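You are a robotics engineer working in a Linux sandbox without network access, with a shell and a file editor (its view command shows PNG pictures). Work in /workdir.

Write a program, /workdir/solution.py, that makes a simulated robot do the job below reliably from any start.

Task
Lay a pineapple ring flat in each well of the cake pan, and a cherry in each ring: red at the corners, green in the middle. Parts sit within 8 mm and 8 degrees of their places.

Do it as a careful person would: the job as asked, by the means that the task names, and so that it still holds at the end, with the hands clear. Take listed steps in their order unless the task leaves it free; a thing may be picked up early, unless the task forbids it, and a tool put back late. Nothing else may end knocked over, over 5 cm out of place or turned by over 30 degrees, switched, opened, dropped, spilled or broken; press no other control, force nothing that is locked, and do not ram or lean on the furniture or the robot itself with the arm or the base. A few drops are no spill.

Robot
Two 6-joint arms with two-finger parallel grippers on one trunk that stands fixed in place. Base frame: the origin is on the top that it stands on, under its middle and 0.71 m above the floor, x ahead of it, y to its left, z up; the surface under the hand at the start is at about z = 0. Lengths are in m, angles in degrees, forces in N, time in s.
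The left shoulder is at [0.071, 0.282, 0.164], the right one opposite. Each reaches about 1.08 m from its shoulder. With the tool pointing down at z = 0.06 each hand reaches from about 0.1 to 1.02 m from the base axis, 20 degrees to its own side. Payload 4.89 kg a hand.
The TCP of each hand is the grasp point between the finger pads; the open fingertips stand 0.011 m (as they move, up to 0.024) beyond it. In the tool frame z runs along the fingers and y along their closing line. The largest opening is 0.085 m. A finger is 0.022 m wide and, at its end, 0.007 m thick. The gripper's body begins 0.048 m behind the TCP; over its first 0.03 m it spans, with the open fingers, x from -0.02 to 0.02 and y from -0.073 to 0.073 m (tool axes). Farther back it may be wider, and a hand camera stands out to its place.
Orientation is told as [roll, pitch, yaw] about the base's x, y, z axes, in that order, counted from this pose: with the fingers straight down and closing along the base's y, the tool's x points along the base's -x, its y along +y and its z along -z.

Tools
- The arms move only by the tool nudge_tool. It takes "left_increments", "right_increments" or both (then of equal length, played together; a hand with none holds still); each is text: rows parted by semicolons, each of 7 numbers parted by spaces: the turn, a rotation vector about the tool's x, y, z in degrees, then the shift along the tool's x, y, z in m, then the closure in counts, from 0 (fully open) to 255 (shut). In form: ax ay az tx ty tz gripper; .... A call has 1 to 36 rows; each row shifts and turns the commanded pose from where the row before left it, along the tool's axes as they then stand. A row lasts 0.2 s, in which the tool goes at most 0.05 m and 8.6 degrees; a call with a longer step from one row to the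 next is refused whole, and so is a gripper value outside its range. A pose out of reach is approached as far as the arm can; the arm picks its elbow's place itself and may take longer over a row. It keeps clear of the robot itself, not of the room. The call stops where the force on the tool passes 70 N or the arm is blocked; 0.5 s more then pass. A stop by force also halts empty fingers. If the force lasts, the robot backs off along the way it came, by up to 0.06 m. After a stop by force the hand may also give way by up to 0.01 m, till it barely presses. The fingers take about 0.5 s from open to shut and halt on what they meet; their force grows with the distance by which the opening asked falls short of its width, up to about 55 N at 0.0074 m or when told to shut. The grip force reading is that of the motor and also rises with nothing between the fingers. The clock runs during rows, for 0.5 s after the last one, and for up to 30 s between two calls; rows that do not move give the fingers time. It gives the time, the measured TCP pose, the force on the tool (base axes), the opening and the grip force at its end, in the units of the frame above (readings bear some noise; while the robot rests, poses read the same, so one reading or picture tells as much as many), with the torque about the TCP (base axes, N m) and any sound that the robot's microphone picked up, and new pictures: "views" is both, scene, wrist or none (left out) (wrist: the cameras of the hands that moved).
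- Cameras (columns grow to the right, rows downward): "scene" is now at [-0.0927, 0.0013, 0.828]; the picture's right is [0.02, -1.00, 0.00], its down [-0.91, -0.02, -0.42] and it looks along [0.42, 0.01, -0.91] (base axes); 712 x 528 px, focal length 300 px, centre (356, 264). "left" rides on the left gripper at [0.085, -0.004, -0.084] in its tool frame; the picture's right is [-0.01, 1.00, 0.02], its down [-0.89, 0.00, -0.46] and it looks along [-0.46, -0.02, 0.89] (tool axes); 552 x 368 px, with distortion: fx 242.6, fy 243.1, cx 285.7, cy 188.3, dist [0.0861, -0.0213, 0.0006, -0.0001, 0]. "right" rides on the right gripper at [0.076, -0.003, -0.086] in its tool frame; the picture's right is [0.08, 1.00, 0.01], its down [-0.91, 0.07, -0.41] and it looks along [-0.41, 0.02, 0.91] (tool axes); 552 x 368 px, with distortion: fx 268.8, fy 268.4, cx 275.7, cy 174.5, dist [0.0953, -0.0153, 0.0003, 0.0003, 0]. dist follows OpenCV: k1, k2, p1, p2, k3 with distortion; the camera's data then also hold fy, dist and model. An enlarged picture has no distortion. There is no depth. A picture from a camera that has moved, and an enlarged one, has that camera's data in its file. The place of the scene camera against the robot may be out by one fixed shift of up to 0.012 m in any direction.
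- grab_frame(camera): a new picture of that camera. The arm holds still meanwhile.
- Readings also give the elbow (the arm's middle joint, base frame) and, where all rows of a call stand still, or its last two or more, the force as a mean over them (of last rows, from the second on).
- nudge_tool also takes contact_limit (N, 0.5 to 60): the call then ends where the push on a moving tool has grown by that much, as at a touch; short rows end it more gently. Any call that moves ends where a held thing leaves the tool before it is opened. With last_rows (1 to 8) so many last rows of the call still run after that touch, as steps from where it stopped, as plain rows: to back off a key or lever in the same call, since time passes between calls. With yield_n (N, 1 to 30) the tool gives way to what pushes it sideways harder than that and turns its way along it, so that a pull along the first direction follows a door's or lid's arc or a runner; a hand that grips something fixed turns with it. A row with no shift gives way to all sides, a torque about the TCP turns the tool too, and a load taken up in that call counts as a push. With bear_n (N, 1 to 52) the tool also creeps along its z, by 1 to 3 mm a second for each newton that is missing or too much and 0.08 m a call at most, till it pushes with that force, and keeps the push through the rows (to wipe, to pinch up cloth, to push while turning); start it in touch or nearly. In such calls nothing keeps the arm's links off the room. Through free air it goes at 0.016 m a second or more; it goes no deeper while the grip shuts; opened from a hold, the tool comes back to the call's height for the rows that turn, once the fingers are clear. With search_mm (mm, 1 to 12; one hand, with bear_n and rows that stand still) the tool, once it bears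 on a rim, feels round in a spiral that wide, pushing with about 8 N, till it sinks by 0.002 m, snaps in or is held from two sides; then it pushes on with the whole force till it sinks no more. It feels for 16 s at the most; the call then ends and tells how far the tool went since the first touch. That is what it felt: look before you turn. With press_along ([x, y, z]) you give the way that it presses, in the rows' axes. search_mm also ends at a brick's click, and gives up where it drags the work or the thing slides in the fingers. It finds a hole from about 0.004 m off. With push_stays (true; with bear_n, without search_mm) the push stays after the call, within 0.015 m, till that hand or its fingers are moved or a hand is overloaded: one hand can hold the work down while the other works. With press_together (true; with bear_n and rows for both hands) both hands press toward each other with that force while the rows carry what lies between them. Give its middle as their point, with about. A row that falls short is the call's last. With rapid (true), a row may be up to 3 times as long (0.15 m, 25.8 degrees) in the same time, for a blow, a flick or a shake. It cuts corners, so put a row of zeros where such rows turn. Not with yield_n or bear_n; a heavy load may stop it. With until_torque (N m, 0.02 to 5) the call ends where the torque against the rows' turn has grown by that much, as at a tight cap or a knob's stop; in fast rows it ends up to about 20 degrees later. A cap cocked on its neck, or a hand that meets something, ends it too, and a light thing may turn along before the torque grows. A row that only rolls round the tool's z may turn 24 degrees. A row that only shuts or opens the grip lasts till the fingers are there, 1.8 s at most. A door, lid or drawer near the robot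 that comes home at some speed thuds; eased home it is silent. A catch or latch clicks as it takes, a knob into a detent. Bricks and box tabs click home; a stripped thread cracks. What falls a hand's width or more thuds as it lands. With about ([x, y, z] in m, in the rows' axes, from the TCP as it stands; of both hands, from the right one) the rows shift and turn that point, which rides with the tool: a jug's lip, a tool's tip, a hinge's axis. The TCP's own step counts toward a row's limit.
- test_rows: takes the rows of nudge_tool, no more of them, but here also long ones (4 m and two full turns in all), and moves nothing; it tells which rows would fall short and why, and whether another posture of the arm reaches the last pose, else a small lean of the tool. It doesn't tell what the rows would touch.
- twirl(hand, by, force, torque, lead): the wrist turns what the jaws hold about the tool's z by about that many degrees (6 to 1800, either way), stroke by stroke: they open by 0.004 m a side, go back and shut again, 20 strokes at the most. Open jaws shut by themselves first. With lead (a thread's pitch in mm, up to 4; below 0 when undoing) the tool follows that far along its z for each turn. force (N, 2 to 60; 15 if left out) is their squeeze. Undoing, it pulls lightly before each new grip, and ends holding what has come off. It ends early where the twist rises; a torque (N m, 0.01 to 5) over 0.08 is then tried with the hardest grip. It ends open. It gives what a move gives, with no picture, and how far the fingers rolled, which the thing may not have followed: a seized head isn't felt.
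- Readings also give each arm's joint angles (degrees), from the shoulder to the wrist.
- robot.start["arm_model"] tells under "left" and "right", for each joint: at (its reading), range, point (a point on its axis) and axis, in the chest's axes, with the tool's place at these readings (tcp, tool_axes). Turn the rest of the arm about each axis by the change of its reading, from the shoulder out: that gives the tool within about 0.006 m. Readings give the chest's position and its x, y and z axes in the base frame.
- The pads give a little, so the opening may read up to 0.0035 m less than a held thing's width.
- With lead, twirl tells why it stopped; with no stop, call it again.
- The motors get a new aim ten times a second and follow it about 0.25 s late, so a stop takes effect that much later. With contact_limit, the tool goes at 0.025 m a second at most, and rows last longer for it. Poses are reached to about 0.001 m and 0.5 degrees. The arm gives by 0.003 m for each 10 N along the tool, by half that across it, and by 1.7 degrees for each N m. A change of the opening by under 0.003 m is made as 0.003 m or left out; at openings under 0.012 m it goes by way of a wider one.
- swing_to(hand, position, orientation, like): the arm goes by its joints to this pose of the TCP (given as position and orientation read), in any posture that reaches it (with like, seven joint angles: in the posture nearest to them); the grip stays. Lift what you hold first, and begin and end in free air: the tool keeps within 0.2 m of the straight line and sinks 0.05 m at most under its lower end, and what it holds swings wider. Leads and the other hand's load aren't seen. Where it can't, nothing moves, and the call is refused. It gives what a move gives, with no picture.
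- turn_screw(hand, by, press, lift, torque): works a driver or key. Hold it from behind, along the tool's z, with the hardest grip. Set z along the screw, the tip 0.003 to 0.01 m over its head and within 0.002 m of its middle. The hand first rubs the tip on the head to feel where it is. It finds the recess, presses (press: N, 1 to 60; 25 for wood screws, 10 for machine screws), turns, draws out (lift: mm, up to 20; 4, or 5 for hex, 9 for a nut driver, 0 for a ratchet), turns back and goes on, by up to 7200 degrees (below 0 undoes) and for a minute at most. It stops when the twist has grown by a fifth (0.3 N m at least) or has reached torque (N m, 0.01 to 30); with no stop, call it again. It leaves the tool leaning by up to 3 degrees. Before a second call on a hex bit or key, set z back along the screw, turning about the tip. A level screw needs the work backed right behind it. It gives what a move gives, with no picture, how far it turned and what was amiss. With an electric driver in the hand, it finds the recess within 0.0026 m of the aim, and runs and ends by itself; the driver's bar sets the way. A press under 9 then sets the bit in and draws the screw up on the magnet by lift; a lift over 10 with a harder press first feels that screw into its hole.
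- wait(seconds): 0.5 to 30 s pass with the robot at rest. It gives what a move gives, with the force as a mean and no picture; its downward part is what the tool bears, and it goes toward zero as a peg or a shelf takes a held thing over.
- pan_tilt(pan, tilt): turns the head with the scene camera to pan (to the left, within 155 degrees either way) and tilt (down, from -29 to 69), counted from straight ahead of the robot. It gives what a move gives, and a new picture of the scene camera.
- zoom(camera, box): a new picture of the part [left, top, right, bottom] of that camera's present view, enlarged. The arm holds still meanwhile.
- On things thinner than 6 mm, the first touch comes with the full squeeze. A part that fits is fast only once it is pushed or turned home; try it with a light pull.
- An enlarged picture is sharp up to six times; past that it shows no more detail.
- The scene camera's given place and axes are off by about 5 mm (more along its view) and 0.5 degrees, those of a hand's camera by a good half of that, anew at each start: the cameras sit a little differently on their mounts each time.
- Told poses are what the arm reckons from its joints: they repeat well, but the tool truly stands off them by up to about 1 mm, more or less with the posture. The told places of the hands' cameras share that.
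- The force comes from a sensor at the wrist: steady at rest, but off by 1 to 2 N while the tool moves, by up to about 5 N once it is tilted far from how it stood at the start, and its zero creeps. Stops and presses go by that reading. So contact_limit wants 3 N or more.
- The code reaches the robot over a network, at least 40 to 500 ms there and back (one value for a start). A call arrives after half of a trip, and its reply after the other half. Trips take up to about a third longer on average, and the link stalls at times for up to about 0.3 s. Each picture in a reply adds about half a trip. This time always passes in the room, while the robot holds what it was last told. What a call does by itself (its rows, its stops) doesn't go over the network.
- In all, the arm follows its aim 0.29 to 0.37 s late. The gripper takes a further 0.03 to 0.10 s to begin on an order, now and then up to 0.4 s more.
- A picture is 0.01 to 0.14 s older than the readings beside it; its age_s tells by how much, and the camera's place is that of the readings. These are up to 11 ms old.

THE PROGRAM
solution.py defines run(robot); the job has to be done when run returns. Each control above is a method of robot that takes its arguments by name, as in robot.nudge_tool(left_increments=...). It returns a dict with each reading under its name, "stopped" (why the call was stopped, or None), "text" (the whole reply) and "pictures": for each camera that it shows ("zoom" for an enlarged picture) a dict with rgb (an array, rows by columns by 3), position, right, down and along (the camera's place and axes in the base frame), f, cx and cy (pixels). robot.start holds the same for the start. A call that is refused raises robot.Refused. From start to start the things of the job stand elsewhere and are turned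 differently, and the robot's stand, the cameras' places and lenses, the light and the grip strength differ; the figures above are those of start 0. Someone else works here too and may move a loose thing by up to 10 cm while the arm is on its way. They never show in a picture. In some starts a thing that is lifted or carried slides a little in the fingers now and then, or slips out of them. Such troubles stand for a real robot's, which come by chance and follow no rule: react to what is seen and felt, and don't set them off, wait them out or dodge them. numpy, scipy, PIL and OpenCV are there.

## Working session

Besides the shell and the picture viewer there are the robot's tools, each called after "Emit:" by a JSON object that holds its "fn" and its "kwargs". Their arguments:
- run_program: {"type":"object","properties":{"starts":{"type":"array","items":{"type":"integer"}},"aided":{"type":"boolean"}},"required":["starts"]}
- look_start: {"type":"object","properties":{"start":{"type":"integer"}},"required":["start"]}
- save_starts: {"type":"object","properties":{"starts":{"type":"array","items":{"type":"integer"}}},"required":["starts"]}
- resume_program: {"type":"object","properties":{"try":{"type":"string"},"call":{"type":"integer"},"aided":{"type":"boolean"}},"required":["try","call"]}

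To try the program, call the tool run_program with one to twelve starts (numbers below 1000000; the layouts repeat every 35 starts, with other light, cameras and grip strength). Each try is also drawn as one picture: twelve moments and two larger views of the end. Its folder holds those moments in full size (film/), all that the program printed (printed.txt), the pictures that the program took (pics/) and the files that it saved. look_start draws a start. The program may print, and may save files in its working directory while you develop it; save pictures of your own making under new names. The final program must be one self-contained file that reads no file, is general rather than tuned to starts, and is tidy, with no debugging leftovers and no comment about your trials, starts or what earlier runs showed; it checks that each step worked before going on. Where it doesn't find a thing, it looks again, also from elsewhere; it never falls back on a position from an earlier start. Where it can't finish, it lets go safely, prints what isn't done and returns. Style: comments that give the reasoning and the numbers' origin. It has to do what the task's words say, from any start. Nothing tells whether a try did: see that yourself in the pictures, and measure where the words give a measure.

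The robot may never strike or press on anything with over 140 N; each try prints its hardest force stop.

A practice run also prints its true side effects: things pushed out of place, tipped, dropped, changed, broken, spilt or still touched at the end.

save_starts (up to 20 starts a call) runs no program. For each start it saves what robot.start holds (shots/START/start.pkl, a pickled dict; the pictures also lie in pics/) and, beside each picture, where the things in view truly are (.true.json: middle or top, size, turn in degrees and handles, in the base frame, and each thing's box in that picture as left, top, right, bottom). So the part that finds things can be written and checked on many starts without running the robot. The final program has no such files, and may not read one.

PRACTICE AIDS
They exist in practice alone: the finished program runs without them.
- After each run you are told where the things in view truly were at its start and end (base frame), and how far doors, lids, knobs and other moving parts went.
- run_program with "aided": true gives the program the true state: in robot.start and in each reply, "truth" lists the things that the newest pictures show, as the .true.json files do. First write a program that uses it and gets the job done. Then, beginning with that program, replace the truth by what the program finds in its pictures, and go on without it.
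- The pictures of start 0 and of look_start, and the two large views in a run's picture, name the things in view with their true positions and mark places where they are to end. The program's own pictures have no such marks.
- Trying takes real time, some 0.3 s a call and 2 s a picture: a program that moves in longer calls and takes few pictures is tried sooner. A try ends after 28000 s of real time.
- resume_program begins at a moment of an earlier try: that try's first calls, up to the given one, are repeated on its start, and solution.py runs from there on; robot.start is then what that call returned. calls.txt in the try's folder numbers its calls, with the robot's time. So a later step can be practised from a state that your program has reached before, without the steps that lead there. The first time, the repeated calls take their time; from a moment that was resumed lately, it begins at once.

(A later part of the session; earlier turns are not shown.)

View /workdir/my/a.png

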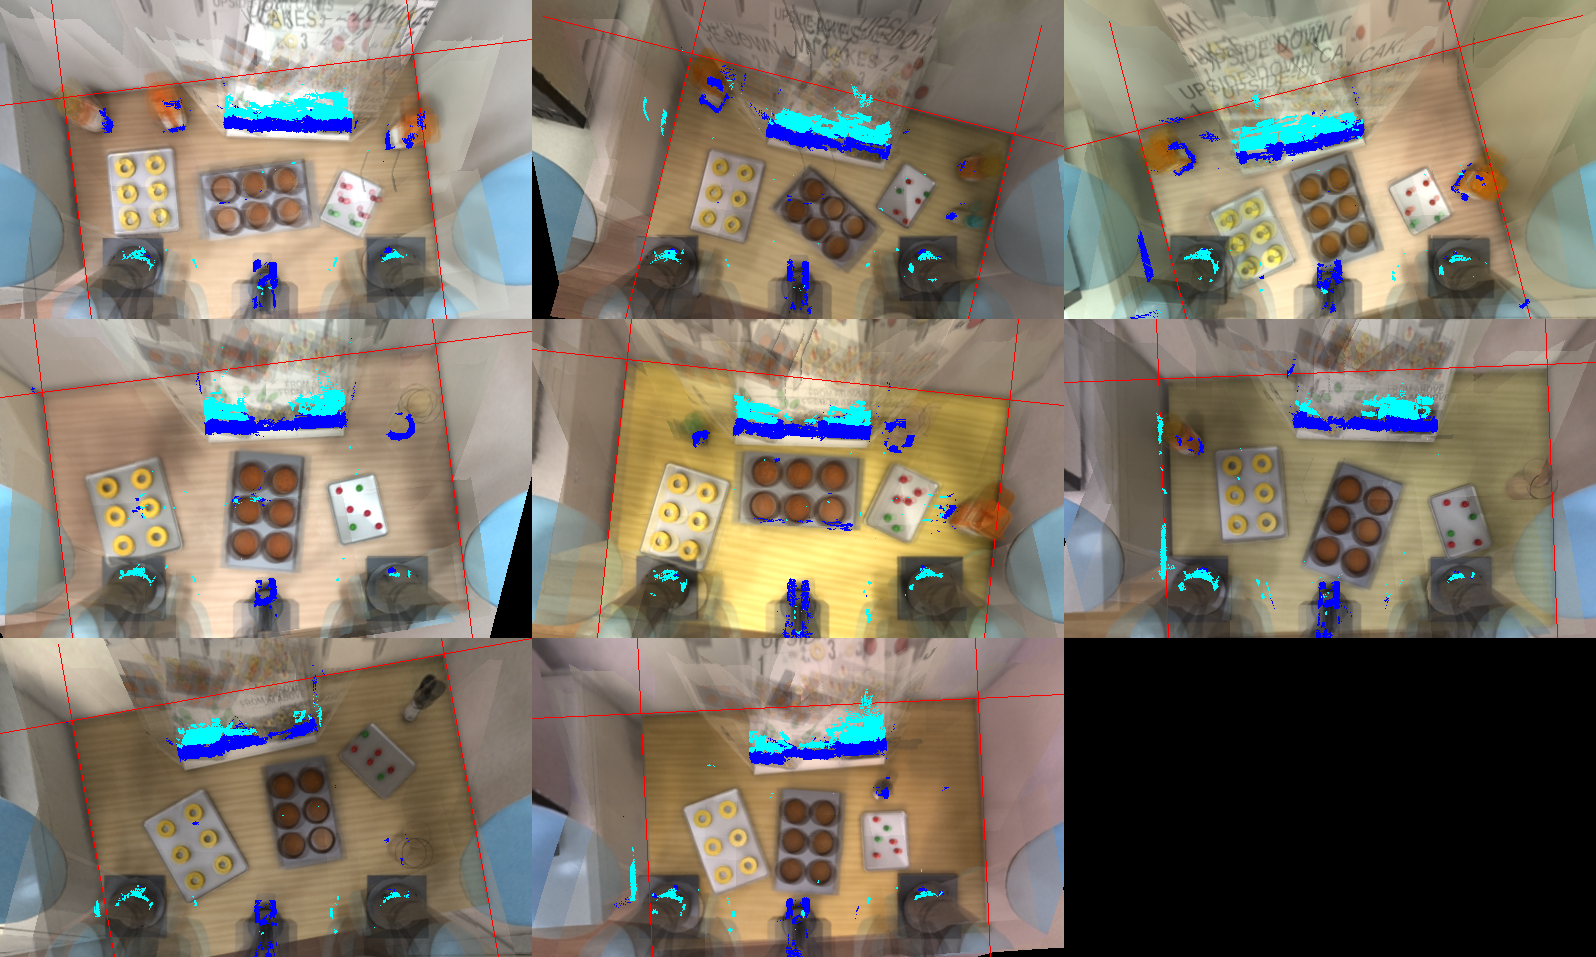

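```bash
cd /workdir/my; ls -la; cat p1_motion.py
```

```text
total 11468
drwxr-xr-x 2 agent agent    4096 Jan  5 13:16 .
drwxr-xr-x 7 agent agent    4096 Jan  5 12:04 ..
-rw-r--r-- 1 agent agent 1920353 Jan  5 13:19 a.png
-rw-r--r-- 1 agent agent 1843146 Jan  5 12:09 b.png
-rw-r--r-- 1 agent agent    1788 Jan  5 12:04 base.py
-rw-r--r-- 1 agent agent     931 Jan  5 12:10 cam.py
-rw-r--r-- 1 agent agent    1008 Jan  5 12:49 data.py
-rw-r--r-- 1 agent agent     574 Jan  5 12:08 grid.py
-rw-r--r-- 1 agent agent     803 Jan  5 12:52 lib.py
-rw-r--r-- 1 agent agent    1596 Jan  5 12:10 m1.py
-rw-r--r-- 1 agent agent    1262 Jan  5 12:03 ov.py
-rw-r--r-- 1 agent agent 2761414 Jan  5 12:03 ov0.png
-rw-r--r-- 1 agent agent 2688264 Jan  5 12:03 ov1.png
-rw-r--r-- 1 agent agent 2423555 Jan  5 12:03 ov2.png
-rw-r--r-- 1 agent agent    1171 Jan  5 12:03 ov2.py
-rw-r--r-- 1 agent agent    6248 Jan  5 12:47 p1_motion.py
-rw-r--r-- 1 agent agent   22543 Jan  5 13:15 p2_vision.py
-rw-r--r-- 1 agent agent    1234 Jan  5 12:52 t1.py
-rw-r--r-- 1 agent agent    1385 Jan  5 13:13 t2.py
-rw-r--r-- 1 agent agent    1220 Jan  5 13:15 t3.py
-rw-r--r-- 1 agent agent    1053 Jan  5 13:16 t4.py
-rw-r--r-- 1 agent agent     642 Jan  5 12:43 top.py
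"""Pineapple rings and cherries into the six wells of a cake pan.

Lengths are in m, angles in degrees, forces in N. A pose is (x, y, z, yaw, lean): the hand is turned
by yaw about the vertical and leans about its closing line, so that the pads always stay upright.
"""
import itertools

import cv2
import numpy as np
from scipy import ndimage
from scipy.optimize import least_squares
from scipy.spatial.transform import Rotation

UP = np.array([0.0, 0.0, 1.0])

# Links of an arm, from robot.start["arm_model"]: upper arm, forearm, the hand's sideways offset from
# the first axis, the link between the wrist's axes, and from the wrist's centre to the TCP.
UPPER_ARM, FOREARM, SIDE_OFFSET, WRIST_LINK, HAND = 0.425, 0.392, 0.134, 0.100, 0.242
# The opening as read at 0 counts, and its change for each count.
WIDEST, PER_COUNT = 0.0852, 0.000334
PAD_HALF, PAD_THICK = 0.011, 0.007


class Trouble(Exception):
    """A step did not work; the job looks again and decides anew."""


def frames(poses):
    """The tool's axes (as columns) for one pose or many."""
    turn = Rotation.from_euler("ZY", np.asarray(poses, float)[..., 3:5], degrees=True)
    return turn.as_matrix() * [-1, 1, -1]


def raised(pose, by):
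    return np.asarray(pose, float) + [0, 0, by, 0, 0]


def tip_reach(opening):
    """How far the fingertips stand beyond the TCP: they swing on 57.5 mm links, 11 mm open, 24 mm shut."""
    return np.sqrt(0.0575 ** 2 - (opening / 2 - 0.0055) ** 2) - 0.033


class Arm:
    """One arm: its commanded pose and opening, its latest readings, and its moves."""

    def __init__(self, robot, name):
        self.robot, self.name, self.reply = robot, name, robot.start
        self.base = np.add(robot.start["arm_model"][name]["point"][0], robot.start["chest position"])
        self.side = np.sign(self.base[1])
        self.counts = 0
        self.mount_error = np.zeros(6)
        self.pose = np.zeros(5)
        self.take_measured_pose()

    def read(self, what):
        return np.array(self.reply[f"{self.name}_{what}"], float)

    @property
    def opening(self):
        return WIDEST - PER_COUNT * self.counts

    def measured_axes(self):
        return Rotation.from_euler("xyz", self.read("orientation"), degrees=True).as_matrix() * [-1, 1, -1]

    def take_measured_pose(self):
        _, lean, yaw = self.read("orientation")
        yaw += 360 * round((self.pose[3] - yaw) / 360)
        self.pose = np.r_[self.read("position"), yaw, lean]
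        self.axes = self.measured_axes()

    def rows(self, poses):
        """Text for nudge_tool that leads from the commanded pose through these poses."""
        rows, position, axes = [], self.pose[:3], self.axes
        for pose in poses:
            turn = Rotation.from_matrix(axes.T @ frames(pose)).as_rotvec(degrees=True)
            shift = axes.T @ (pose[:3] - position)
            rows.append(" ".join(f"{v:.6f}" for v in (*turn, *shift)) + f" {self.counts}")
            position, axes = pose[:3], frames(pose)
        return "; ".join(rows)

    def steps(self, way, stride=0.04, turn=8.0):
        """Cut a way into rows, with a short one at each corner so that nothing is jerked."""
        poses, start = [], self.pose
        for end in np.asarray(way, float):
            change = end - start
            size = max(np.linalg.norm(change[:3]) / stride, np.linalg.norm(change[3:]) / turn)
            if size > 1e-3:
                shares = np.r_[0.4, np.ones(int(np.ceil(size - 0.8))), 0.4]
                poses += [start + change * share for share in np.cumsum(shares) / shares.sum()]
            start = end
        return poses

    def note(self, reply, goal):
        """Keep track of the commanded pose, from which the next rows count."""
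        self.reply = reply
        self.pose, self.axes = np.array(goal, float), frames(goal)
        askew = np.degrees(Rotation.from_matrix(self.axes.T @ self.measured_axes()).magnitude())
        # The arm settles within 1 mm and 0.5 degrees; a larger miss means that the command was cut short.
        if askew > 0.6:
            self.take_measured_pose()
        elif reply["stopped"] or np.linalg.norm(self.read("position") - self.pose[:3]) > 0.001:
            self.pose[:3] = self.read("position")

    def move(self, way, stride=0.04, opening=None, look=False, **options):
        """Follow a way. Returns why the call stopped early, or None."""
        if opening is not None:
            self.counts = int(np.clip(round((WIDEST - opening) / PER_COUNT), 0, 255))
        poses = self.steps(way, stride)
        # Rows at rest let the arm, which lags 0.37 s, settle before the picture.
        poses += [poses[-1] if poses else self.pose] * 2
        while poses:
            part, poses = poses[:36], poses[36:]
            views = "wrist" if look and not poses else "none"
            reply = self.robot.nudge_tool(**{f"{self.name}_increments": self.rows(part)}, views=views, **options)
            self.note(reply, part[-1])
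            if reply["stopped"]:
                return reply["stopped"]
        return None

    def can_follow(self, way):
        """Ask the robot whether the arm gets along this way without meeting itself."""
        poses = self.steps(way, stride=0.3, turn=80)[:36]
        if not poses:
            return True
        try:
            return "fall short" not in self.robot.test_rows(**{f"{self.name}_increments": self.rows(poses)})["text"]
        except self.robot.Refused:
            return False


def move_together(arms, ways, views="none"):
    """Both arms follow their ways in the same calls."""
    steps = [arm.steps(way) for arm, way in zip(arms, ways)]
    count = max(map(len, steps)) + 2
    steps = [poses + [np.array(way[-1], float)] * (count - len(poses)) for poses, way in zip(steps, ways)]
    for first in range(0, count, 36):
        parts = [poses[first:first + 36] for poses in steps]
        rows = {f"{arm.name}_increments": arm.rows(part) for arm, part in zip(arms, parts)}
        reply = arms[0].robot.nudge_tool(**rows, views=views if first + 36 >= count else "none")
        for arm, part in zip(arms, parts):
            arm.note(reply, part[-1])
        if reply["stopped"]:
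            raise Trouble(reply["stopped"])
    return reply
```

```bash
cd /workdir/my; cat p2_vision.py
```

```text
# --------------------------------------------------------------------------------------------- seeing

# The kit changes size as a whole, so its widths are told as shares of the distance between two wells
# (measured in enlarged pictures). They only start the fits; the real sizes are measured.
RIM, FLOOR, RING, CHERRY = 0.4545, 0.36, 0.303, 0.108  # radii
HOLE = 0.405  # of the ring's radius
GRID = np.array([(i, j) for i in (-1, 0, 1) for j in (-0.5, 0.5)])
PAN_HALF = np.array([1.73, 1.05])


class View:
    """A picture with the camera's place; for a hand camera, also the hand's pose and what its fingers hide."""

    def __init__(self, picture, arm=None):
        self.picture, self.arm = picture, arm
        self.told_axes = Rotation.from_matrix([picture[k] for k in ("right", "down", "along")]).as_matrix()
        self.image = cv2.GaussianBlur(picture["rgb"].astype(np.float32), (0, 0), 0.7)
        self.focal = np.array([picture["f"], picture.get("fy", picture["f"])])
        self.middle = np.array([picture["cx"], picture["cy"]]) - 0.5
        self.lens = np.array(picture.get("dist", np.zeros(5)), float)
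        self.clear = np.zeros(self.image.shape[:2], np.uint8)
        self.clear[3:-3, 3:-3] = 1
        self.correct(arm.mount_error if arm else np.zeros(6))
        if arm:
            self.tcp, self.tool, self.opening = arm.read("position"), arm.measured_axes(), float(arm.read("width"))
            self.hide_fingers()

    def correct(self, error):
        """Apply the mount's error: a shift and a rotation vector (radians), in the camera's axes."""
        self.position = self.picture["position"] + error[:3] @ self.told_axes
        self.axes = Rotation.from_rotvec(error[3:]).as_matrix() @ self.told_axes

    def hide(self, points):
        corners = np.clip(self.project(points), -2000, 2000).astype(np.int32)
        cv2.fillConvexPoly(self.clear, cv2.convexHull(corners), 0)

    def hide_fingers(self):
        """Cross-sections (half width, inner y, outer y, z) of a finger and its links, 2 mm oversize."""
        gap, tip = self.opening / 2 - 0.0015, tip_reach(self.opening) + 0.002
        pad = [(0.013, gap, gap + 0.012, tip), (0.013, gap, gap + 0.023, tip - 0.04)]
        links = [(0.018, gap, gap + 0.03, tip - 0.036), (0.022, 0.008, 0.082, -0.06)]
        for side, part in itertools.product((-1, 1), (pad, links)):
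            corners = [(x, side * y, z) for half, *ys, z in part for x in (-half, half) for y in ys]
            self.hide(self.tcp + np.array(corners) @ self.tool.T)

    def project(self, points):
        seen = (points - self.position) @ self.axes.T
        depth = np.maximum(seen[..., 2], 1e-3)
        x, y = seen[..., 0] / depth, seen[..., 1] / depth
        k1, k2, p1, p2, _ = self.lens
        x, y = np.clip(x, -4, 4), np.clip(y, -4, 4)
        r2 = np.minimum(x * x + y * y, 3.0)  # the lens model folds back outside the picture
        grow = 1 + k1 * r2 + k2 * r2 * r2
        bent = [x * grow + 2 * p1 * x * y + p2 * (r2 + 2 * x * x), y * grow + p1 * (r2 + 2 * y * y) + 2 * p2 * x * y]
        return np.stack(bent, -1) * self.focal + self.middle

    def on_level(self, pixel, z):
        """The point at height z that a pixel shows, or None if its ray does not lead down."""
        bent = ((pixel - self.middle) / self.focal).reshape(1, 1, 2)
        ray = np.r_[cv2.undistortPoints(bent, np.eye(3), self.lens).ravel(), 1] @ self.axes
        return self.position + ray * (z - self.position[2]) / ray[2] if ray[2] < -0.2 else None

    def colours(self, pixels):
        return cv2.remap(self.image, pixels.astype(np.float32), None, cv2.INTER_LINEAR, borderMode=cv2.BORDER_REPLICATE)

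    def shows(self, pixels):
        rows, columns = self.clear.shape
        spot = np.clip(np.rint(pixels), 0, [columns - 1, rows - 1]).astype(int)
        return self.clear[spot[..., 1], spot[..., 0]] > 0

    def from_above(self, spots, z):
        """The picture redrawn on a level grid, as logarithms so that light and colour cast drop out of edges."""
        pixels = self.project(np.dstack([spots, np.full(spots.shape[:2], z)]))
        return np.log(self.colours(pixels) + 10), self.shows(pixels)


def level_grid(low, high, cell):
    return np.stack(np.meshgrid(*(np.arange(a, b, cell) for a, b in zip(low, high)), indexing="ij"), -1)


def turned(points, yaw):
    c, s = np.cos(np.radians(yaw)), np.sin(np.radians(yaw))
    return np.asarray(points) @ np.array([[c, s], [-s, c]])


def apart(a, b):
    """Distance as seen from above."""
    return np.linalg.norm(np.asarray(a)[..., :2] - np.asarray(b)[..., :2], axis=-1)


def tint(rgb, kind):
    """How strongly a colour is that of a part: about 1 for the part, 0 or less for steel and sugar."""
    r, g, b = np.moveaxis(np.log(rgb + 10), -1, 0)
    if kind == "red":
        return r - g - 0.8 * np.maximum(g - b, 0)
    if kind == "green":
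        return 1.5 * np.minimum(g - r, g - b + 0.2)
    return 1.5 * (g - b) - 2.5 * np.maximum(np.abs(r - g - 0.12) - 0.15, 0)


def circle(centre, radius, count=48):
    """Points, tangents and outward directions of a level circle."""
    angle = np.linspace(0, 2 * np.pi, count, endpoint=False)
    outward = np.c_[np.cos(angle), np.sin(angle), np.zeros(count)]
    return centre + radius * outward, np.cross(UP, outward), outward


def find_edges(view, points, tangents, reach):
    """For each point of an outline, the strongest change of colour within reach pixels across it."""
    pixels = view.project(points)
    along = view.project(points + 1e-4 * tangents) - pixels
    along /= np.linalg.norm(along, axis=1, keepdims=True) + 1e-12
    across = along[:, ::-1] * [1, -1]
    offsets = np.arange(-reach - 1, reach + 1.01, 0.5)
    line = pixels[:, None] + offsets[:, None] * across[:, None]
    profile = sum(view.colours(line + k * along[:, None]) for k in (-1, 0, 1)) / 3
    change = np.linalg.norm(profile[:, 2:] - profile[:, :-2], axis=2)
    best = change[:, 1:-1].argmax(1) + 1
    before, peak, after = (change[np.arange(len(points)), best + k] for k in (-1, 0, 1))
    offset = offsets[best + 1] + 0.25 * np.clip((after - before) / (2 * peak - before - after + 1e-6), -1, 1)
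    contrast = peak / (profile.mean((1, 2)) + 20)
    # Grain alone gives a contrast of about 0.03; a slope that still rises at the window's end is no edge.
    weight = np.clip((contrast - 0.03) / 0.09, 0, 1) * (peak >= np.maximum(before, after))
    return pixels + offset[:, None] * across, across, weight


def fit_outline(outline, guess, spread, reaches=(5, 3, 2)):
    """Fit a model to the edges in the pictures.

    outline(values) lists (view, points, tangents, visible); spread says how far each value may stray from
    its guess (0 holds it). Returns the values and the share of the visible outline that lies on an edge.
    """
    guess, spread = np.array(guess, float), np.array(spread, float)
    free = np.diag(spread)[spread > 0]
    strayed, support = np.zeros(len(free)), 0.0
    for reach in reaches:
        parts = outline(guess + strayed @ free)
        visible = np.concatenate([part[3] for part in parts])
        if visible.sum() < 10:
            return guess, 0.0
        found = [find_edges(view, points, tangents, reach) for view, points, tangents, _ in parts]
        edge, across, weight = (np.concatenate(column)[visible] for column in zip(*found))

        def misses(s):
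            pixels = np.concatenate([view.project(points) for view, points, *_ in outline(guess + s @ free)])
            return ((pixels[visible] - edge) * across).sum(1)

        def residuals(s):
            # Cauchy weighting, so that shadows, glints and neighbours do not pull the fit.
            miss = misses(s) / (reach / 4)
            return np.r_[weight * np.sign(miss) * np.sqrt(np.log1p(miss ** 2)), s]

        strayed = least_squares(residuals, strayed, method="lm", max_nfev=12 * (len(free) + 1), ftol=1e-4).x
        support = np.mean((np.abs(misses(strayed)) < 1.0) & (weight > 0.1))
    return guess + strayed @ free, support


def circle_evidence(view, spots, z, radii):
    """For each radius: how well the edges round each spot follow a circle (up to 1), and the share in view."""
    cell = spots[1, 0, 0] - spots[0, 0, 0]
    image, shown = view.from_above(spots, z)
    dx, dy = np.gradient(cv2.GaussianBlur(image, (0, 0), 0.8), axis=(0, 1))
    energy = (dx * dx + dy * dy).sum(2)
    scale = shown / (energy + 3 * np.median(energy[shown]) + 1e-6) if shown.any() else 0 * energy
    # Doubling the edge's angle makes light-on-dark and dark-on-light count alike.
    cos2, sin2 = (dx * dx - dy * dy).sum(2) * scale, 2 * (dx * dy).sum(2) * scale
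    for radius in radii:
        size = int(radius / cell) + 3
        x, y = np.mgrid[-size:size + 1, -size:size + 1]
        band = np.exp(-(np.hypot(x, y) - radius / cell) ** 2)
        angle = 2 * np.arctan2(y, x)
        sums = [cv2.filter2D(a.astype(np.float32), -1, b * band / band.sum(), borderType=cv2.BORDER_CONSTANT)
                for a, b in ((cos2, np.cos(angle)), (sin2, np.sin(angle)), (shown, 1))]
        yield sums[0] + sums[1], sums[2]


def peaks(score, least, width):
    """Indices of the local maxima above least, the best first."""
    found = np.argwhere((score > least) & (score == cv2.dilate(score, np.ones((width, width), np.uint8))))
    return found[np.argsort(-score[tuple(found.T)])]


class Pan:
    """The pan's middle, the height of its top, its turn, the distance between wells and a rim's radius."""

    def __init__(self, values):
        self.values = np.array(values, float)
        self.centre, (self.top, self.yaw, self.pitch, self.rim) = self.values[:3], self.values[2:]
        self.wells = self.centre + np.c_[turned(GRID * self.pitch, self.yaw), np.zeros(6)]

    def outline(self, view):
        points, tangents, _ = circle(self.wells[:, None], self.rim)
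        points = points.reshape(-1, 3)
        return view, points, np.tile(tangents, (6, 1)), view.shows(view.project(points))

    def fitted(self, views, spread, reaches=(5, 3, 2)):
        values, support = fit_outline(lambda v: [Pan(v).outline(view) for view in views], self.values, spread, reaches)
        return Pan(values), support

    def well_at(self, point):
        distance = apart(self.wells, point)
        return int(distance.argmin()) if distance.min() < self.rim else None

    def outside(self, points):
        """How far points lie beyond the pan's edge; below 0 over the pan."""
        local = turned(np.asarray(points)[..., :2] - self.centre[:2], -self.yaw)
        return (np.abs(local) - PAN_HALF * self.pitch).max(-1)

    def hides(self, view, points):
        """Whether the line of sight to each point passes through the pan's top sheet."""
        share = (self.top - points[:, 2:]) / (view.position[2] - points[:, 2:])
        through = points + share * (view.position - points)
        open_well = apart(through[:, None], self.wells).min(1) < self.rim - 0.002
        return (share[:, 0] > 0.005) & (self.outside(through) < 0.002) & ~open_well


def search_pan(views, low, high, top, pitches):
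    """The best grid of two by three rims in this area of the table, or None."""
    cell = 0.0025
    spots = level_grid(low, high, cell)
    yaws = np.arange(0, 180, 2.0)
    best, best_score = None, 0.0
    evidence = [circle_evidence(view, spots, top, RIM * np.array(pitches)) for view in views]
    for pitch, *found in zip(pitches, *evidence):
        # A rim that should be in view and is not counts against a grid; one out of view counts nothing.
        score = sum(cv2.dilate(rims, np.ones((2, 2))) - 0.25 * shown for rims, shown in found)
        score /= np.maximum(sum(shown for _, shown in found), 1)
        nodes = np.array([turned(GRID * pitch / cell, yaw) for yaw in yaws])
        for well, place in itertools.product(peaks(score, 0.1, 9)[:6], range(6)):
            middles = well - nodes[:, place]
            cells = np.moveaxis(middles[:, None] + nodes, -1, 0)
            totals = ndimage.map_coordinates(score, cells, order=1).sum(1)
            if totals.max() > best_score:
                k, best_score = totals.argmax(), totals.max()
                best = Pan([*(spots[0, 0] + middles[k] * cell), top, yaws[k], pitch, RIM * pitch])
    return best


def finger_outline(view):
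    """Edges of the pads, whose places in the hand are known: the tip, the far side and the rounded near corner."""
    share = np.linspace(0, 1, 8)[:, None]
    tip, points, tangents = tip_reach(view.opening), [], []
    for side in (-1, 1):
        y = side * view.opening / 2
        edges = [((0.005, y, tip), (-0.005, y, tip)),
                 ((-PAD_HALF, y, tip - 0.008), (-PAD_HALF, y, tip - 0.03)),
                 ((0.0101, y + side * 0.001, tip - 0.0018), (0.0101, y + side * 0.006, tip - 0.0018))]
        for start, end in np.array(edges):
            points.append(start + share * (end - start))
            tangents.append(np.tile(np.sign(end - start), (len(share), 1)))
    points, tangents = np.concatenate(points), np.concatenate(tangents)
    return view, view.tcp + points @ view.tool.T, tangents @ view.tool.T, np.ones(len(points), bool)


def calibrate(views, pan):
    """Find how a hand camera really sits, from pictures of the pan taken with the hand turned.

    The pan must come out at one place in all of them. That leaves only the camera's height on the hand
    open, which the pads' edges give. Returns the mount's error, the pan, and how well both fit.
    """
    def outline(values, fingers):
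        for view in views:
            view.correct(values[:6])
        return [finger_outline(view) if fingers else Pan(values[6:]).outline(view) for view in views]

    spread = [0.005] * 6 + [0.01, 0.01, 0.02, 3, 0.005, 0.003]
    values, support = fit_outline(lambda v: outline(v, False), np.r_[np.zeros(6), pan.values], spread, (12, 8, 5, 3, 2))
    lift = np.zeros(12)
    lift[:3], lift[8] = views[0].told_axes @ UP, 1
    fits = [fit_outline(lambda z: outline(values + z * lift, True), [z], [0.01]) for z in np.arange(-0.012, 0.013, 0.004)]
    height, finger_support = max(fits, key=lambda fit: fit[1])
    values = values + height * lift
    return values[:6], Pan(values[6:]), min(support, finger_support)


class Part:
    """A ring (placed by the middle of its top) or a cherry (by its centre), with its radius and height."""

    def __init__(self, kind, values, support=0.0):
        self.kind, self.values, self.support = kind, np.array(values, float), support
        self.place, (self.radius, self.height) = self.values[:3], self.values[3:]
        self.foot = self.place[2] - self.height * (1 if kind == "ring" else 0.5)

    def moved_to(self, place):
        return Part(self.kind, [*place, self.radius, self.height], self.support)

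    def ring_edges(self, view):
        for radius, sign in ((self.radius, 1), (self.radius * HOLE, -1)):
            top, tangents, outward = circle(self.place, radius, 48 if sign > 0 else 24)
            bottom = top - self.height * UP
            wall_seen = sign * ((view.position - top) * outward).sum(1) > 0
            wall_pixels = np.linalg.norm(view.project(top) - view.project(bottom), axis=1)
            yield top, tangents, ~wall_seen | (wall_pixels > 4)
            through = bottom + (view.position - bottom) * self.height / (view.position[2] - self.foot)
            yield bottom, tangents, wall_seen & (sign * (apart(through, self.place) - radius) > 0)

    def cherry_edges(self, view):
        # A cherry is nearly a ball, a little flattened: its outline is that of a ball in stretched space.
        size = np.array([self.radius, self.radius, self.height / 2])
        eye = (view.position - self.place) / size
        tilt = Rotation.align_vectors([eye], [UP])[0]
        _, tangents, outward = circle(np.zeros(3), 1, 32)
        points = eye / (eye @ eye) + np.sqrt(1 - 1 / (eye @ eye)) * tilt.apply(outward)
        yield self.place + points * size, tilt.apply(tangents), np.ones(32, bool)

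    def outline(self, view, pan=None):
        edges = self.ring_edges(view) if self.kind == "ring" else self.cherry_edges(view)
        points, tangents, visible = (np.concatenate(column) for column in zip(*edges))
        visible = visible & view.shows(view.project(points))
        return view, points, tangents, visible & ~pan.hides(view, points) if pan else visible

    def fitted(self, views, pan=None, z_spread=0.0, size_spread=0.0, reaches=(5, 3, 2)):
        spread = [0.005, 0.005, z_spread, size_spread, size_spread]
        values, support = fit_outline(lambda v: [Part(self.kind, v).outline(view, pan) for view in views],
                                      self.values, spread, reaches)
        return Part(self.kind, values, support)


def disc_mean(image, shown, inner, outer):
    """Mean of what is in view between two radii (in cells) round each spot, and the share in view."""
    size = int(outer) + 1
    distance = np.hypot(*np.mgrid[-size:size + 1, -size:size + 1])
    band = ((distance >= inner) & (distance <= outer)).astype(np.float32)
    total, share = (cv2.filter2D(a.astype(np.float32), -1, band / band.sum(), borderType=cv2.BORDER_CONSTANT)
                    for a in (image * shown, shown))
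    return total / np.maximum(share, 0.3), share


def search_parts(view, like, low, high, pan=None):
    """All parts of the kind, size and level of like that one picture shows in this area."""
    cell = 0.0015
    spots = level_grid(low, high, cell)
    z, radius = like.place[2], like.radius / cell
    image, shown = view.from_above(spots, z)
    colour = np.clip(tint(np.exp(image) - 10, like.kind), 0, 0.7) / 0.7
    if like.kind == "ring":
        # Some tables are as yellow as a ring, so shape leads and colour only has to agree.
        sizes = like.radius * np.array([0.95, 1, 1.05])
        outer, inner = (circle_evidence(view, spots, z, sizes * share) for share in (1, HOLE))
        score = np.max([np.minimum(a[0], b[0]) + 0.5 * np.maximum(a[0], b[0]) for a, b in zip(outer, inner)], 0)
        score *= np.clip(disc_mean(colour, shown, 0.55 * radius, 0.85 * radius)[0] * 3, 0, 1)
        least = 0.45
    else:
        score = disc_mean(colour, shown, 0, radius)[0] - disc_mean(colour, shown, 1.5 * radius, 2.1 * radius)[0]
        least = 0.35
    parts = []
    for index in peaks(score, least, 2 * int(radius) + 1)[:12]:
        part = like.moved_to([*spots[tuple(index)], z]).fitted([view], pan, size_spread=0.001)
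        alone = all(apart(part.place, other.place) > like.radius for other in parts)
        if alone and part.support > 0.45 and abs(part.radius / like.radius - 1) < 0.2:
            parts.append(part)
    return parts


def table_edges(views, z):
    """The table's right, back and left edge, each as an outward direction and a distance from the origin.

    They are the straight lines, square to each other, along which the colour changes for the longest way.
    """
    cell = 0.004
    spots = level_grid((-0.15, -0.95), (1.0, 0.95), cell)
    change, seen = np.zeros((3, *spots.shape[:2])), np.zeros(spots.shape[:2])
    for view in views:
        image, shown = view.from_above(spots, z)
        # Mostly hue, since shadows and grain change the brightness.
        image = cv2.GaussianBlur(image - 0.75 * image.mean(2, keepdims=True), (0, 0), 1.5)
        dx, dy = np.gradient(image, axis=(0, 1))
        tensor = np.array([(dx * dx).sum(2), (dx * dy).sum(2), (dy * dy).sum(2)])
        change += shown * tensor / (tensor[0] + tensor[2] + 0.015 ** 2)
        seen += shown

    def best_line(heading, distances, lengths):
        normal, along = turned([[1, 0], [0, 1]], heading)
        line = distances[:, None, None] * normal + lengths[:, None] * along
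        cells = np.moveaxis((line - spots[0, 0]) / cell, -1, 0)
        c, s = np.cos(np.radians(2 * heading)), np.sin(np.radians(2 * heading))
        total, count = (ndimage.map_coordinates(a, cells, order=1).sum(1)
                        for a in (c * (change[0] - change[2]) + 2 * s * change[1], seen))
        score = total / (count + len(lengths))
        return score.max(), normal, distances[score.argmax()]

    # The arms' foot plates reach to 0.5 m on each side, and stand on the table.
    sideways, ahead, depth = np.arange(0.47, 0.85, 0.003), np.arange(0.55, 0.95, 0.003), np.arange(-0.05, 0.65, cell)
    options = [[best_line(yaw - 90, sideways, depth), best_line(yaw, ahead, np.arange(-0.55, 0.55, cell)),
                best_line(yaw + 90, sideways, -depth)] for yaw in np.arange(-25, 25.1, 0.5)]
    return [(normal, distance, score) for score, normal, distance in max(options, key=lambda o: sum(line[0] for line in o))]


def tall_points(views):
    """Points on things that stand over 5 cm high, by matching pictures of one camera level by level."""
    levels = np.r_[np.arange(-0.015, 0.14, 0.005), np.arange(0.14, 0.30, 0.003)]
    found = []

    def mean(image):
        return cv2.blur(image, (7, 7))

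    for view in views:
        pixels = np.stack(np.meshgrid(*(np.arange(0, n, 2.0) for n in view.clear.shape[::-1])), -1)
        flat = cv2.undistortPoints(((pixels - view.middle) / view.focal).reshape(-1, 1, 2), np.eye(3), view.lens)
        rays = (np.c_[flat[:, 0], np.ones(len(flat))] @ view.axes).reshape(*pixels.shape[:2], 3).astype(np.float32)
        rays /= np.minimum(rays[..., 2:], -0.2)
        own = np.log(view.colours(pixels).sum(2) + 30)
        own_spread = mean(own * own) - mean(own) ** 2
        likeness = np.zeros((len(levels), *own.shape), np.float32)
        witnesses = np.zeros_like(likeness)
        for (k, z), other in itertools.product(enumerate(levels), views):
            if other is not view:
                there = other.project(view.position + rays * (z - view.position[2]))
                shown = mean(other.shows(there).astype(np.float32)) > 0.99
                its = np.log(other.colours(there).sum(2) + 30)
                together = mean(own * its) - mean(own) * mean(its)
                likeness[k] += shown * 2 * together / (own_spread + mean(its * its) - mean(its) ** 2 + 0.03 ** 2)
                witnesses[k] += shown
        likeness /= np.maximum(witnesses, 1.3)
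        height = levels[likeness.argmax(0)]
        low = levels < 0.05
        sure = (likeness.max(0) > 0.72) & (likeness.max(0) > likeness[low].max(0) + 0.2) & (witnesses[low].min(0) > 0)
        sure &= mean(view.shows(pixels).astype(np.float32)) > 0.99
        found.append((view.position + rays * (height[..., None] - view.position[2]))[sure])
    return found
```

```bash
cd /workdir/my; cat lib.py data.py t3.py t4.py; echo ------; diff <(cat p1_motion.py) ../solution.py | head -120
```

```text
import glob
for _f in sorted(glob.glob('/workdir/my/p[0-9]_*.py')): exec(compile(open(_f).read(),_f,'exec'))
from data import *
import time
np.set_printoptions(precision=2,suppress=True,linewidth=170)
class Fake:
    def __init__(s,start): s.start=start
def views_of(log,hand,tag,arm=None):
    arm=arm or Arm(Fake(log[0][2]),hand); out=[]
    for t,h,r in log:
        if t==tag and hand in r['pictures']:
            arm.reply=r; out.append(View(r['pictures'][hand],arm))
    return arm,out
def draw(view,parts,k=1):
    im=cv2.resize(view.picture['rgb'],None,fx=k,fy=k,interpolation=cv2.INTER_CUBIC)
    for _,P,_,vis in parts:
        for p,v in zip((view.project(P)+.5)*k-.5,vis):
            if v: cv2.circle(im,tuple(np.rint(p).astype(int).tolist()),0 if k<2 else 1,(0,255,255),-1)
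    return im
import pickle,glob,json,numpy as np,cv2
def logs(pattern='008'):
    for f in sorted(glob.glob(f'/workdir/runs/{pattern}_start*/log.pkl'),key=lambda f:int(f.split('start')[1].split('/')[0])):
        yield int(f.split('start')[1].split('/')[0]),pickle.load(open(f,'rb'))
def truth(log):
    T={}
    for _,_,r in log:
        t=r.get('truth') or []
        for a in (t['things'] if isinstance(t,dict) else t): T[a['name'],tuple(a['centre'])]=a
    return list(T.values())
def grid(a,cols,path='/workdir/my/a.png',scale=1):
    a=[np.ascontiguousarray(np.clip(i if i.ndim==3 else np.dstack([i]*3),0,255).astype(np.uint8)) for i in a]
    H=max(i.shape[0] for i in a);W=max(i.shape[1] for i in a)
    a=[np.pad(i,((0,H-i.shape[0]),(0,W-i.shape[1]),(0,0))) for i in a]
    while len(a)%cols: a.append(a[0]*0)
    g=np.vstack([np.hstack(a[i:i+cols]) for i in range(0,len(a),cols)])[...,::-1]
    cv2.imwrite(path,cv2.resize(g,None,fx=scale,fy=scale,interpolation=cv2.INTER_AREA if scale<1 else cv2.INTER_CUBIC))
from lib import *
import sys
for s,log in logs():
    T=truth(log); tp=[t for t in T if 'pan' in t['name']][0]; true=np.r_[tp['centre'][:2],tp['foot_top_z'][1]]
    for h in ('left','right'):
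        arm,V=views_of(log,h,'survey'); _,C=views_of(log,h,'cal',arm)
        p=search_pan(V,(0.02,-0.42),(0.65,0.42),0.028,np.arange(0.078,0.117,0.003))
        q,sup=p.fitted(V,[.01,.01,.02,3,.005,.003])
        e,pan,sup=calibrate(C,q)
        for v in V+C: v.correct(e)
        out=[]; t0=time.time()
        for kind,name in (('ring','pineapple ring'),('red','red cherry'),('green','green cherry')):
            P=np.array([t['centre'] for t in T if t['name']==name])
            like=Part(kind,[0,0,pan.top-.016,RING*pan.pitch,.013] if kind=='ring' else [0,0,pan.top-.02,CHERRY*pan.pitch,.019])
            cnt=np.zeros(len(P),int); fp=[]
            for v in V:
                for a in search_parts(v,like,(-.05,-.7),(.8,.7),pan):
                    d=apart(P,a.place)
                    if d.min()<.006: cnt[d.argmin()]+=1
                    else: fp.append(a.place[:2])
            out.append(''.join(map(str,cnt))+' fp%d'%len(fp))
        print(s,h[0],(pan.centre-true)*1e3,'%.2f'%sup,out,'%.1f'%(time.time()-t0))
from lib import *
ims=[]
for s,log in logs():
    A=[views_of(log,h,'survey')[1] for h in ('left','right')]
    head=View(log[2][2]['pictures']['scene']); t0=time.time()
    E=table_edges(A[0]+A[1]+[head],-0.004); t1=time.time()
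    P=[tall_points(V) for V in A]
    print(s,[(round(d,3),round(float(sc),2)) for n,d,sc in [(n,float(d),sc) for n,d,sc in E]],'%.1f %.1f'%(t1-t0,time.time()-t1))
    c=0.0032; spots=level_grid((-.1,-.85),(.92,.85),c)
    tot=0;n=0
    for v in A[0]+A[1]+[head]:
        im,sh=v.from_above(spots,0); tot=tot+im*sh[...,None]; n=n+sh[...,None]
    im=np.clip((np.exp(tot/np.maximum(n,1))-10)*1.2,0,255).astype(np.uint8)
    px=lambda p:tuple(np.rint((p[:2]-spots[0,0])/c).astype(int)[::-1].tolist())
    for nrm,d,_ in E:
        t=nrm[::-1]*[1,-1]; cv2.line(im,px(nrm*d+t),px(nrm*d-t),(255,0,0),1)
    Q=np.concatenate([np.concatenate(p) if isinstance(p,list) else p for p in P])
    for p in Q[np.argsort(Q[:,2])]: cv2.circle(im,px(p),0,(0,0,255) if p[2]<.135 else (0,255,255),-1)
    ims.append(im[::-1,::-1])
grid(ims,3)
------
144a145,168
> import pickle
> def run(robot):
>     log=[('start',None,dict(robot.start))]
>     arms=[Arm(robot,'left'),Arm(robot,'right')]
>     S=[(0.47,0.26,0.35,0,0),(0.47,0.16,0.35,0,0),(0.40,0.21,0.35,0,0),(0.32,0.16,0.38,0,35),(0.32,0.26,0.38,0,35)]
>     for i,p in enumerate(S):
>         ways=[([np.r_[a.pose[:2],0.35,a.pose[3:]]] if i==0 else [])+[np.array(p)*[1,a.side,1,1,1]] for a in arms]
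>         r=move_together(arms,ways,'both' if i==1 else 'wrist'); log.append(('survey',None,dict(r)))
>     T=[]
>     for _,_,r in log:
>         t=r['truth']; T+=t['things'] if isinstance(t,dict) else t
>     pan=[t for t in T if 'pan' in t['name']][0]
>     park=lambda a:np.array([0.46,0.22*a.side,0.55,0,0])
>     move_together(arms,[[park(a)] for a in arms])
>     x,y,_=pan['centre']
>     for a in arms:
>         for z,yaw in ((0.17,-130),(0.17,-40),(0.17,50),(0.10,0)):
>             p=np.array([max(x,0.29),y,z,yaw*a.side,0])
>             way=[p] if yaw!=-130 else [np.r_[p[:2],0.35,p[3:]*0.5],p]
>             if yaw==-130: print(robot.test_rows(**{a.name+'_increments':a.rows(way)})['text'])
>             s=a.move(way,look=True); log.append(('cal',a.name,dict(a.reply)))
>             if s or np.abs(a.read('position')-p[:3]).max()>0.0006: print(a.name,s,a.read('position')-p[:3],a.read('orientation'))
>         a.move([np.r_[p[:2],0.35,0,0],park(a)])
>     pickle.dump(log,open('log.pkl','wb'))
```

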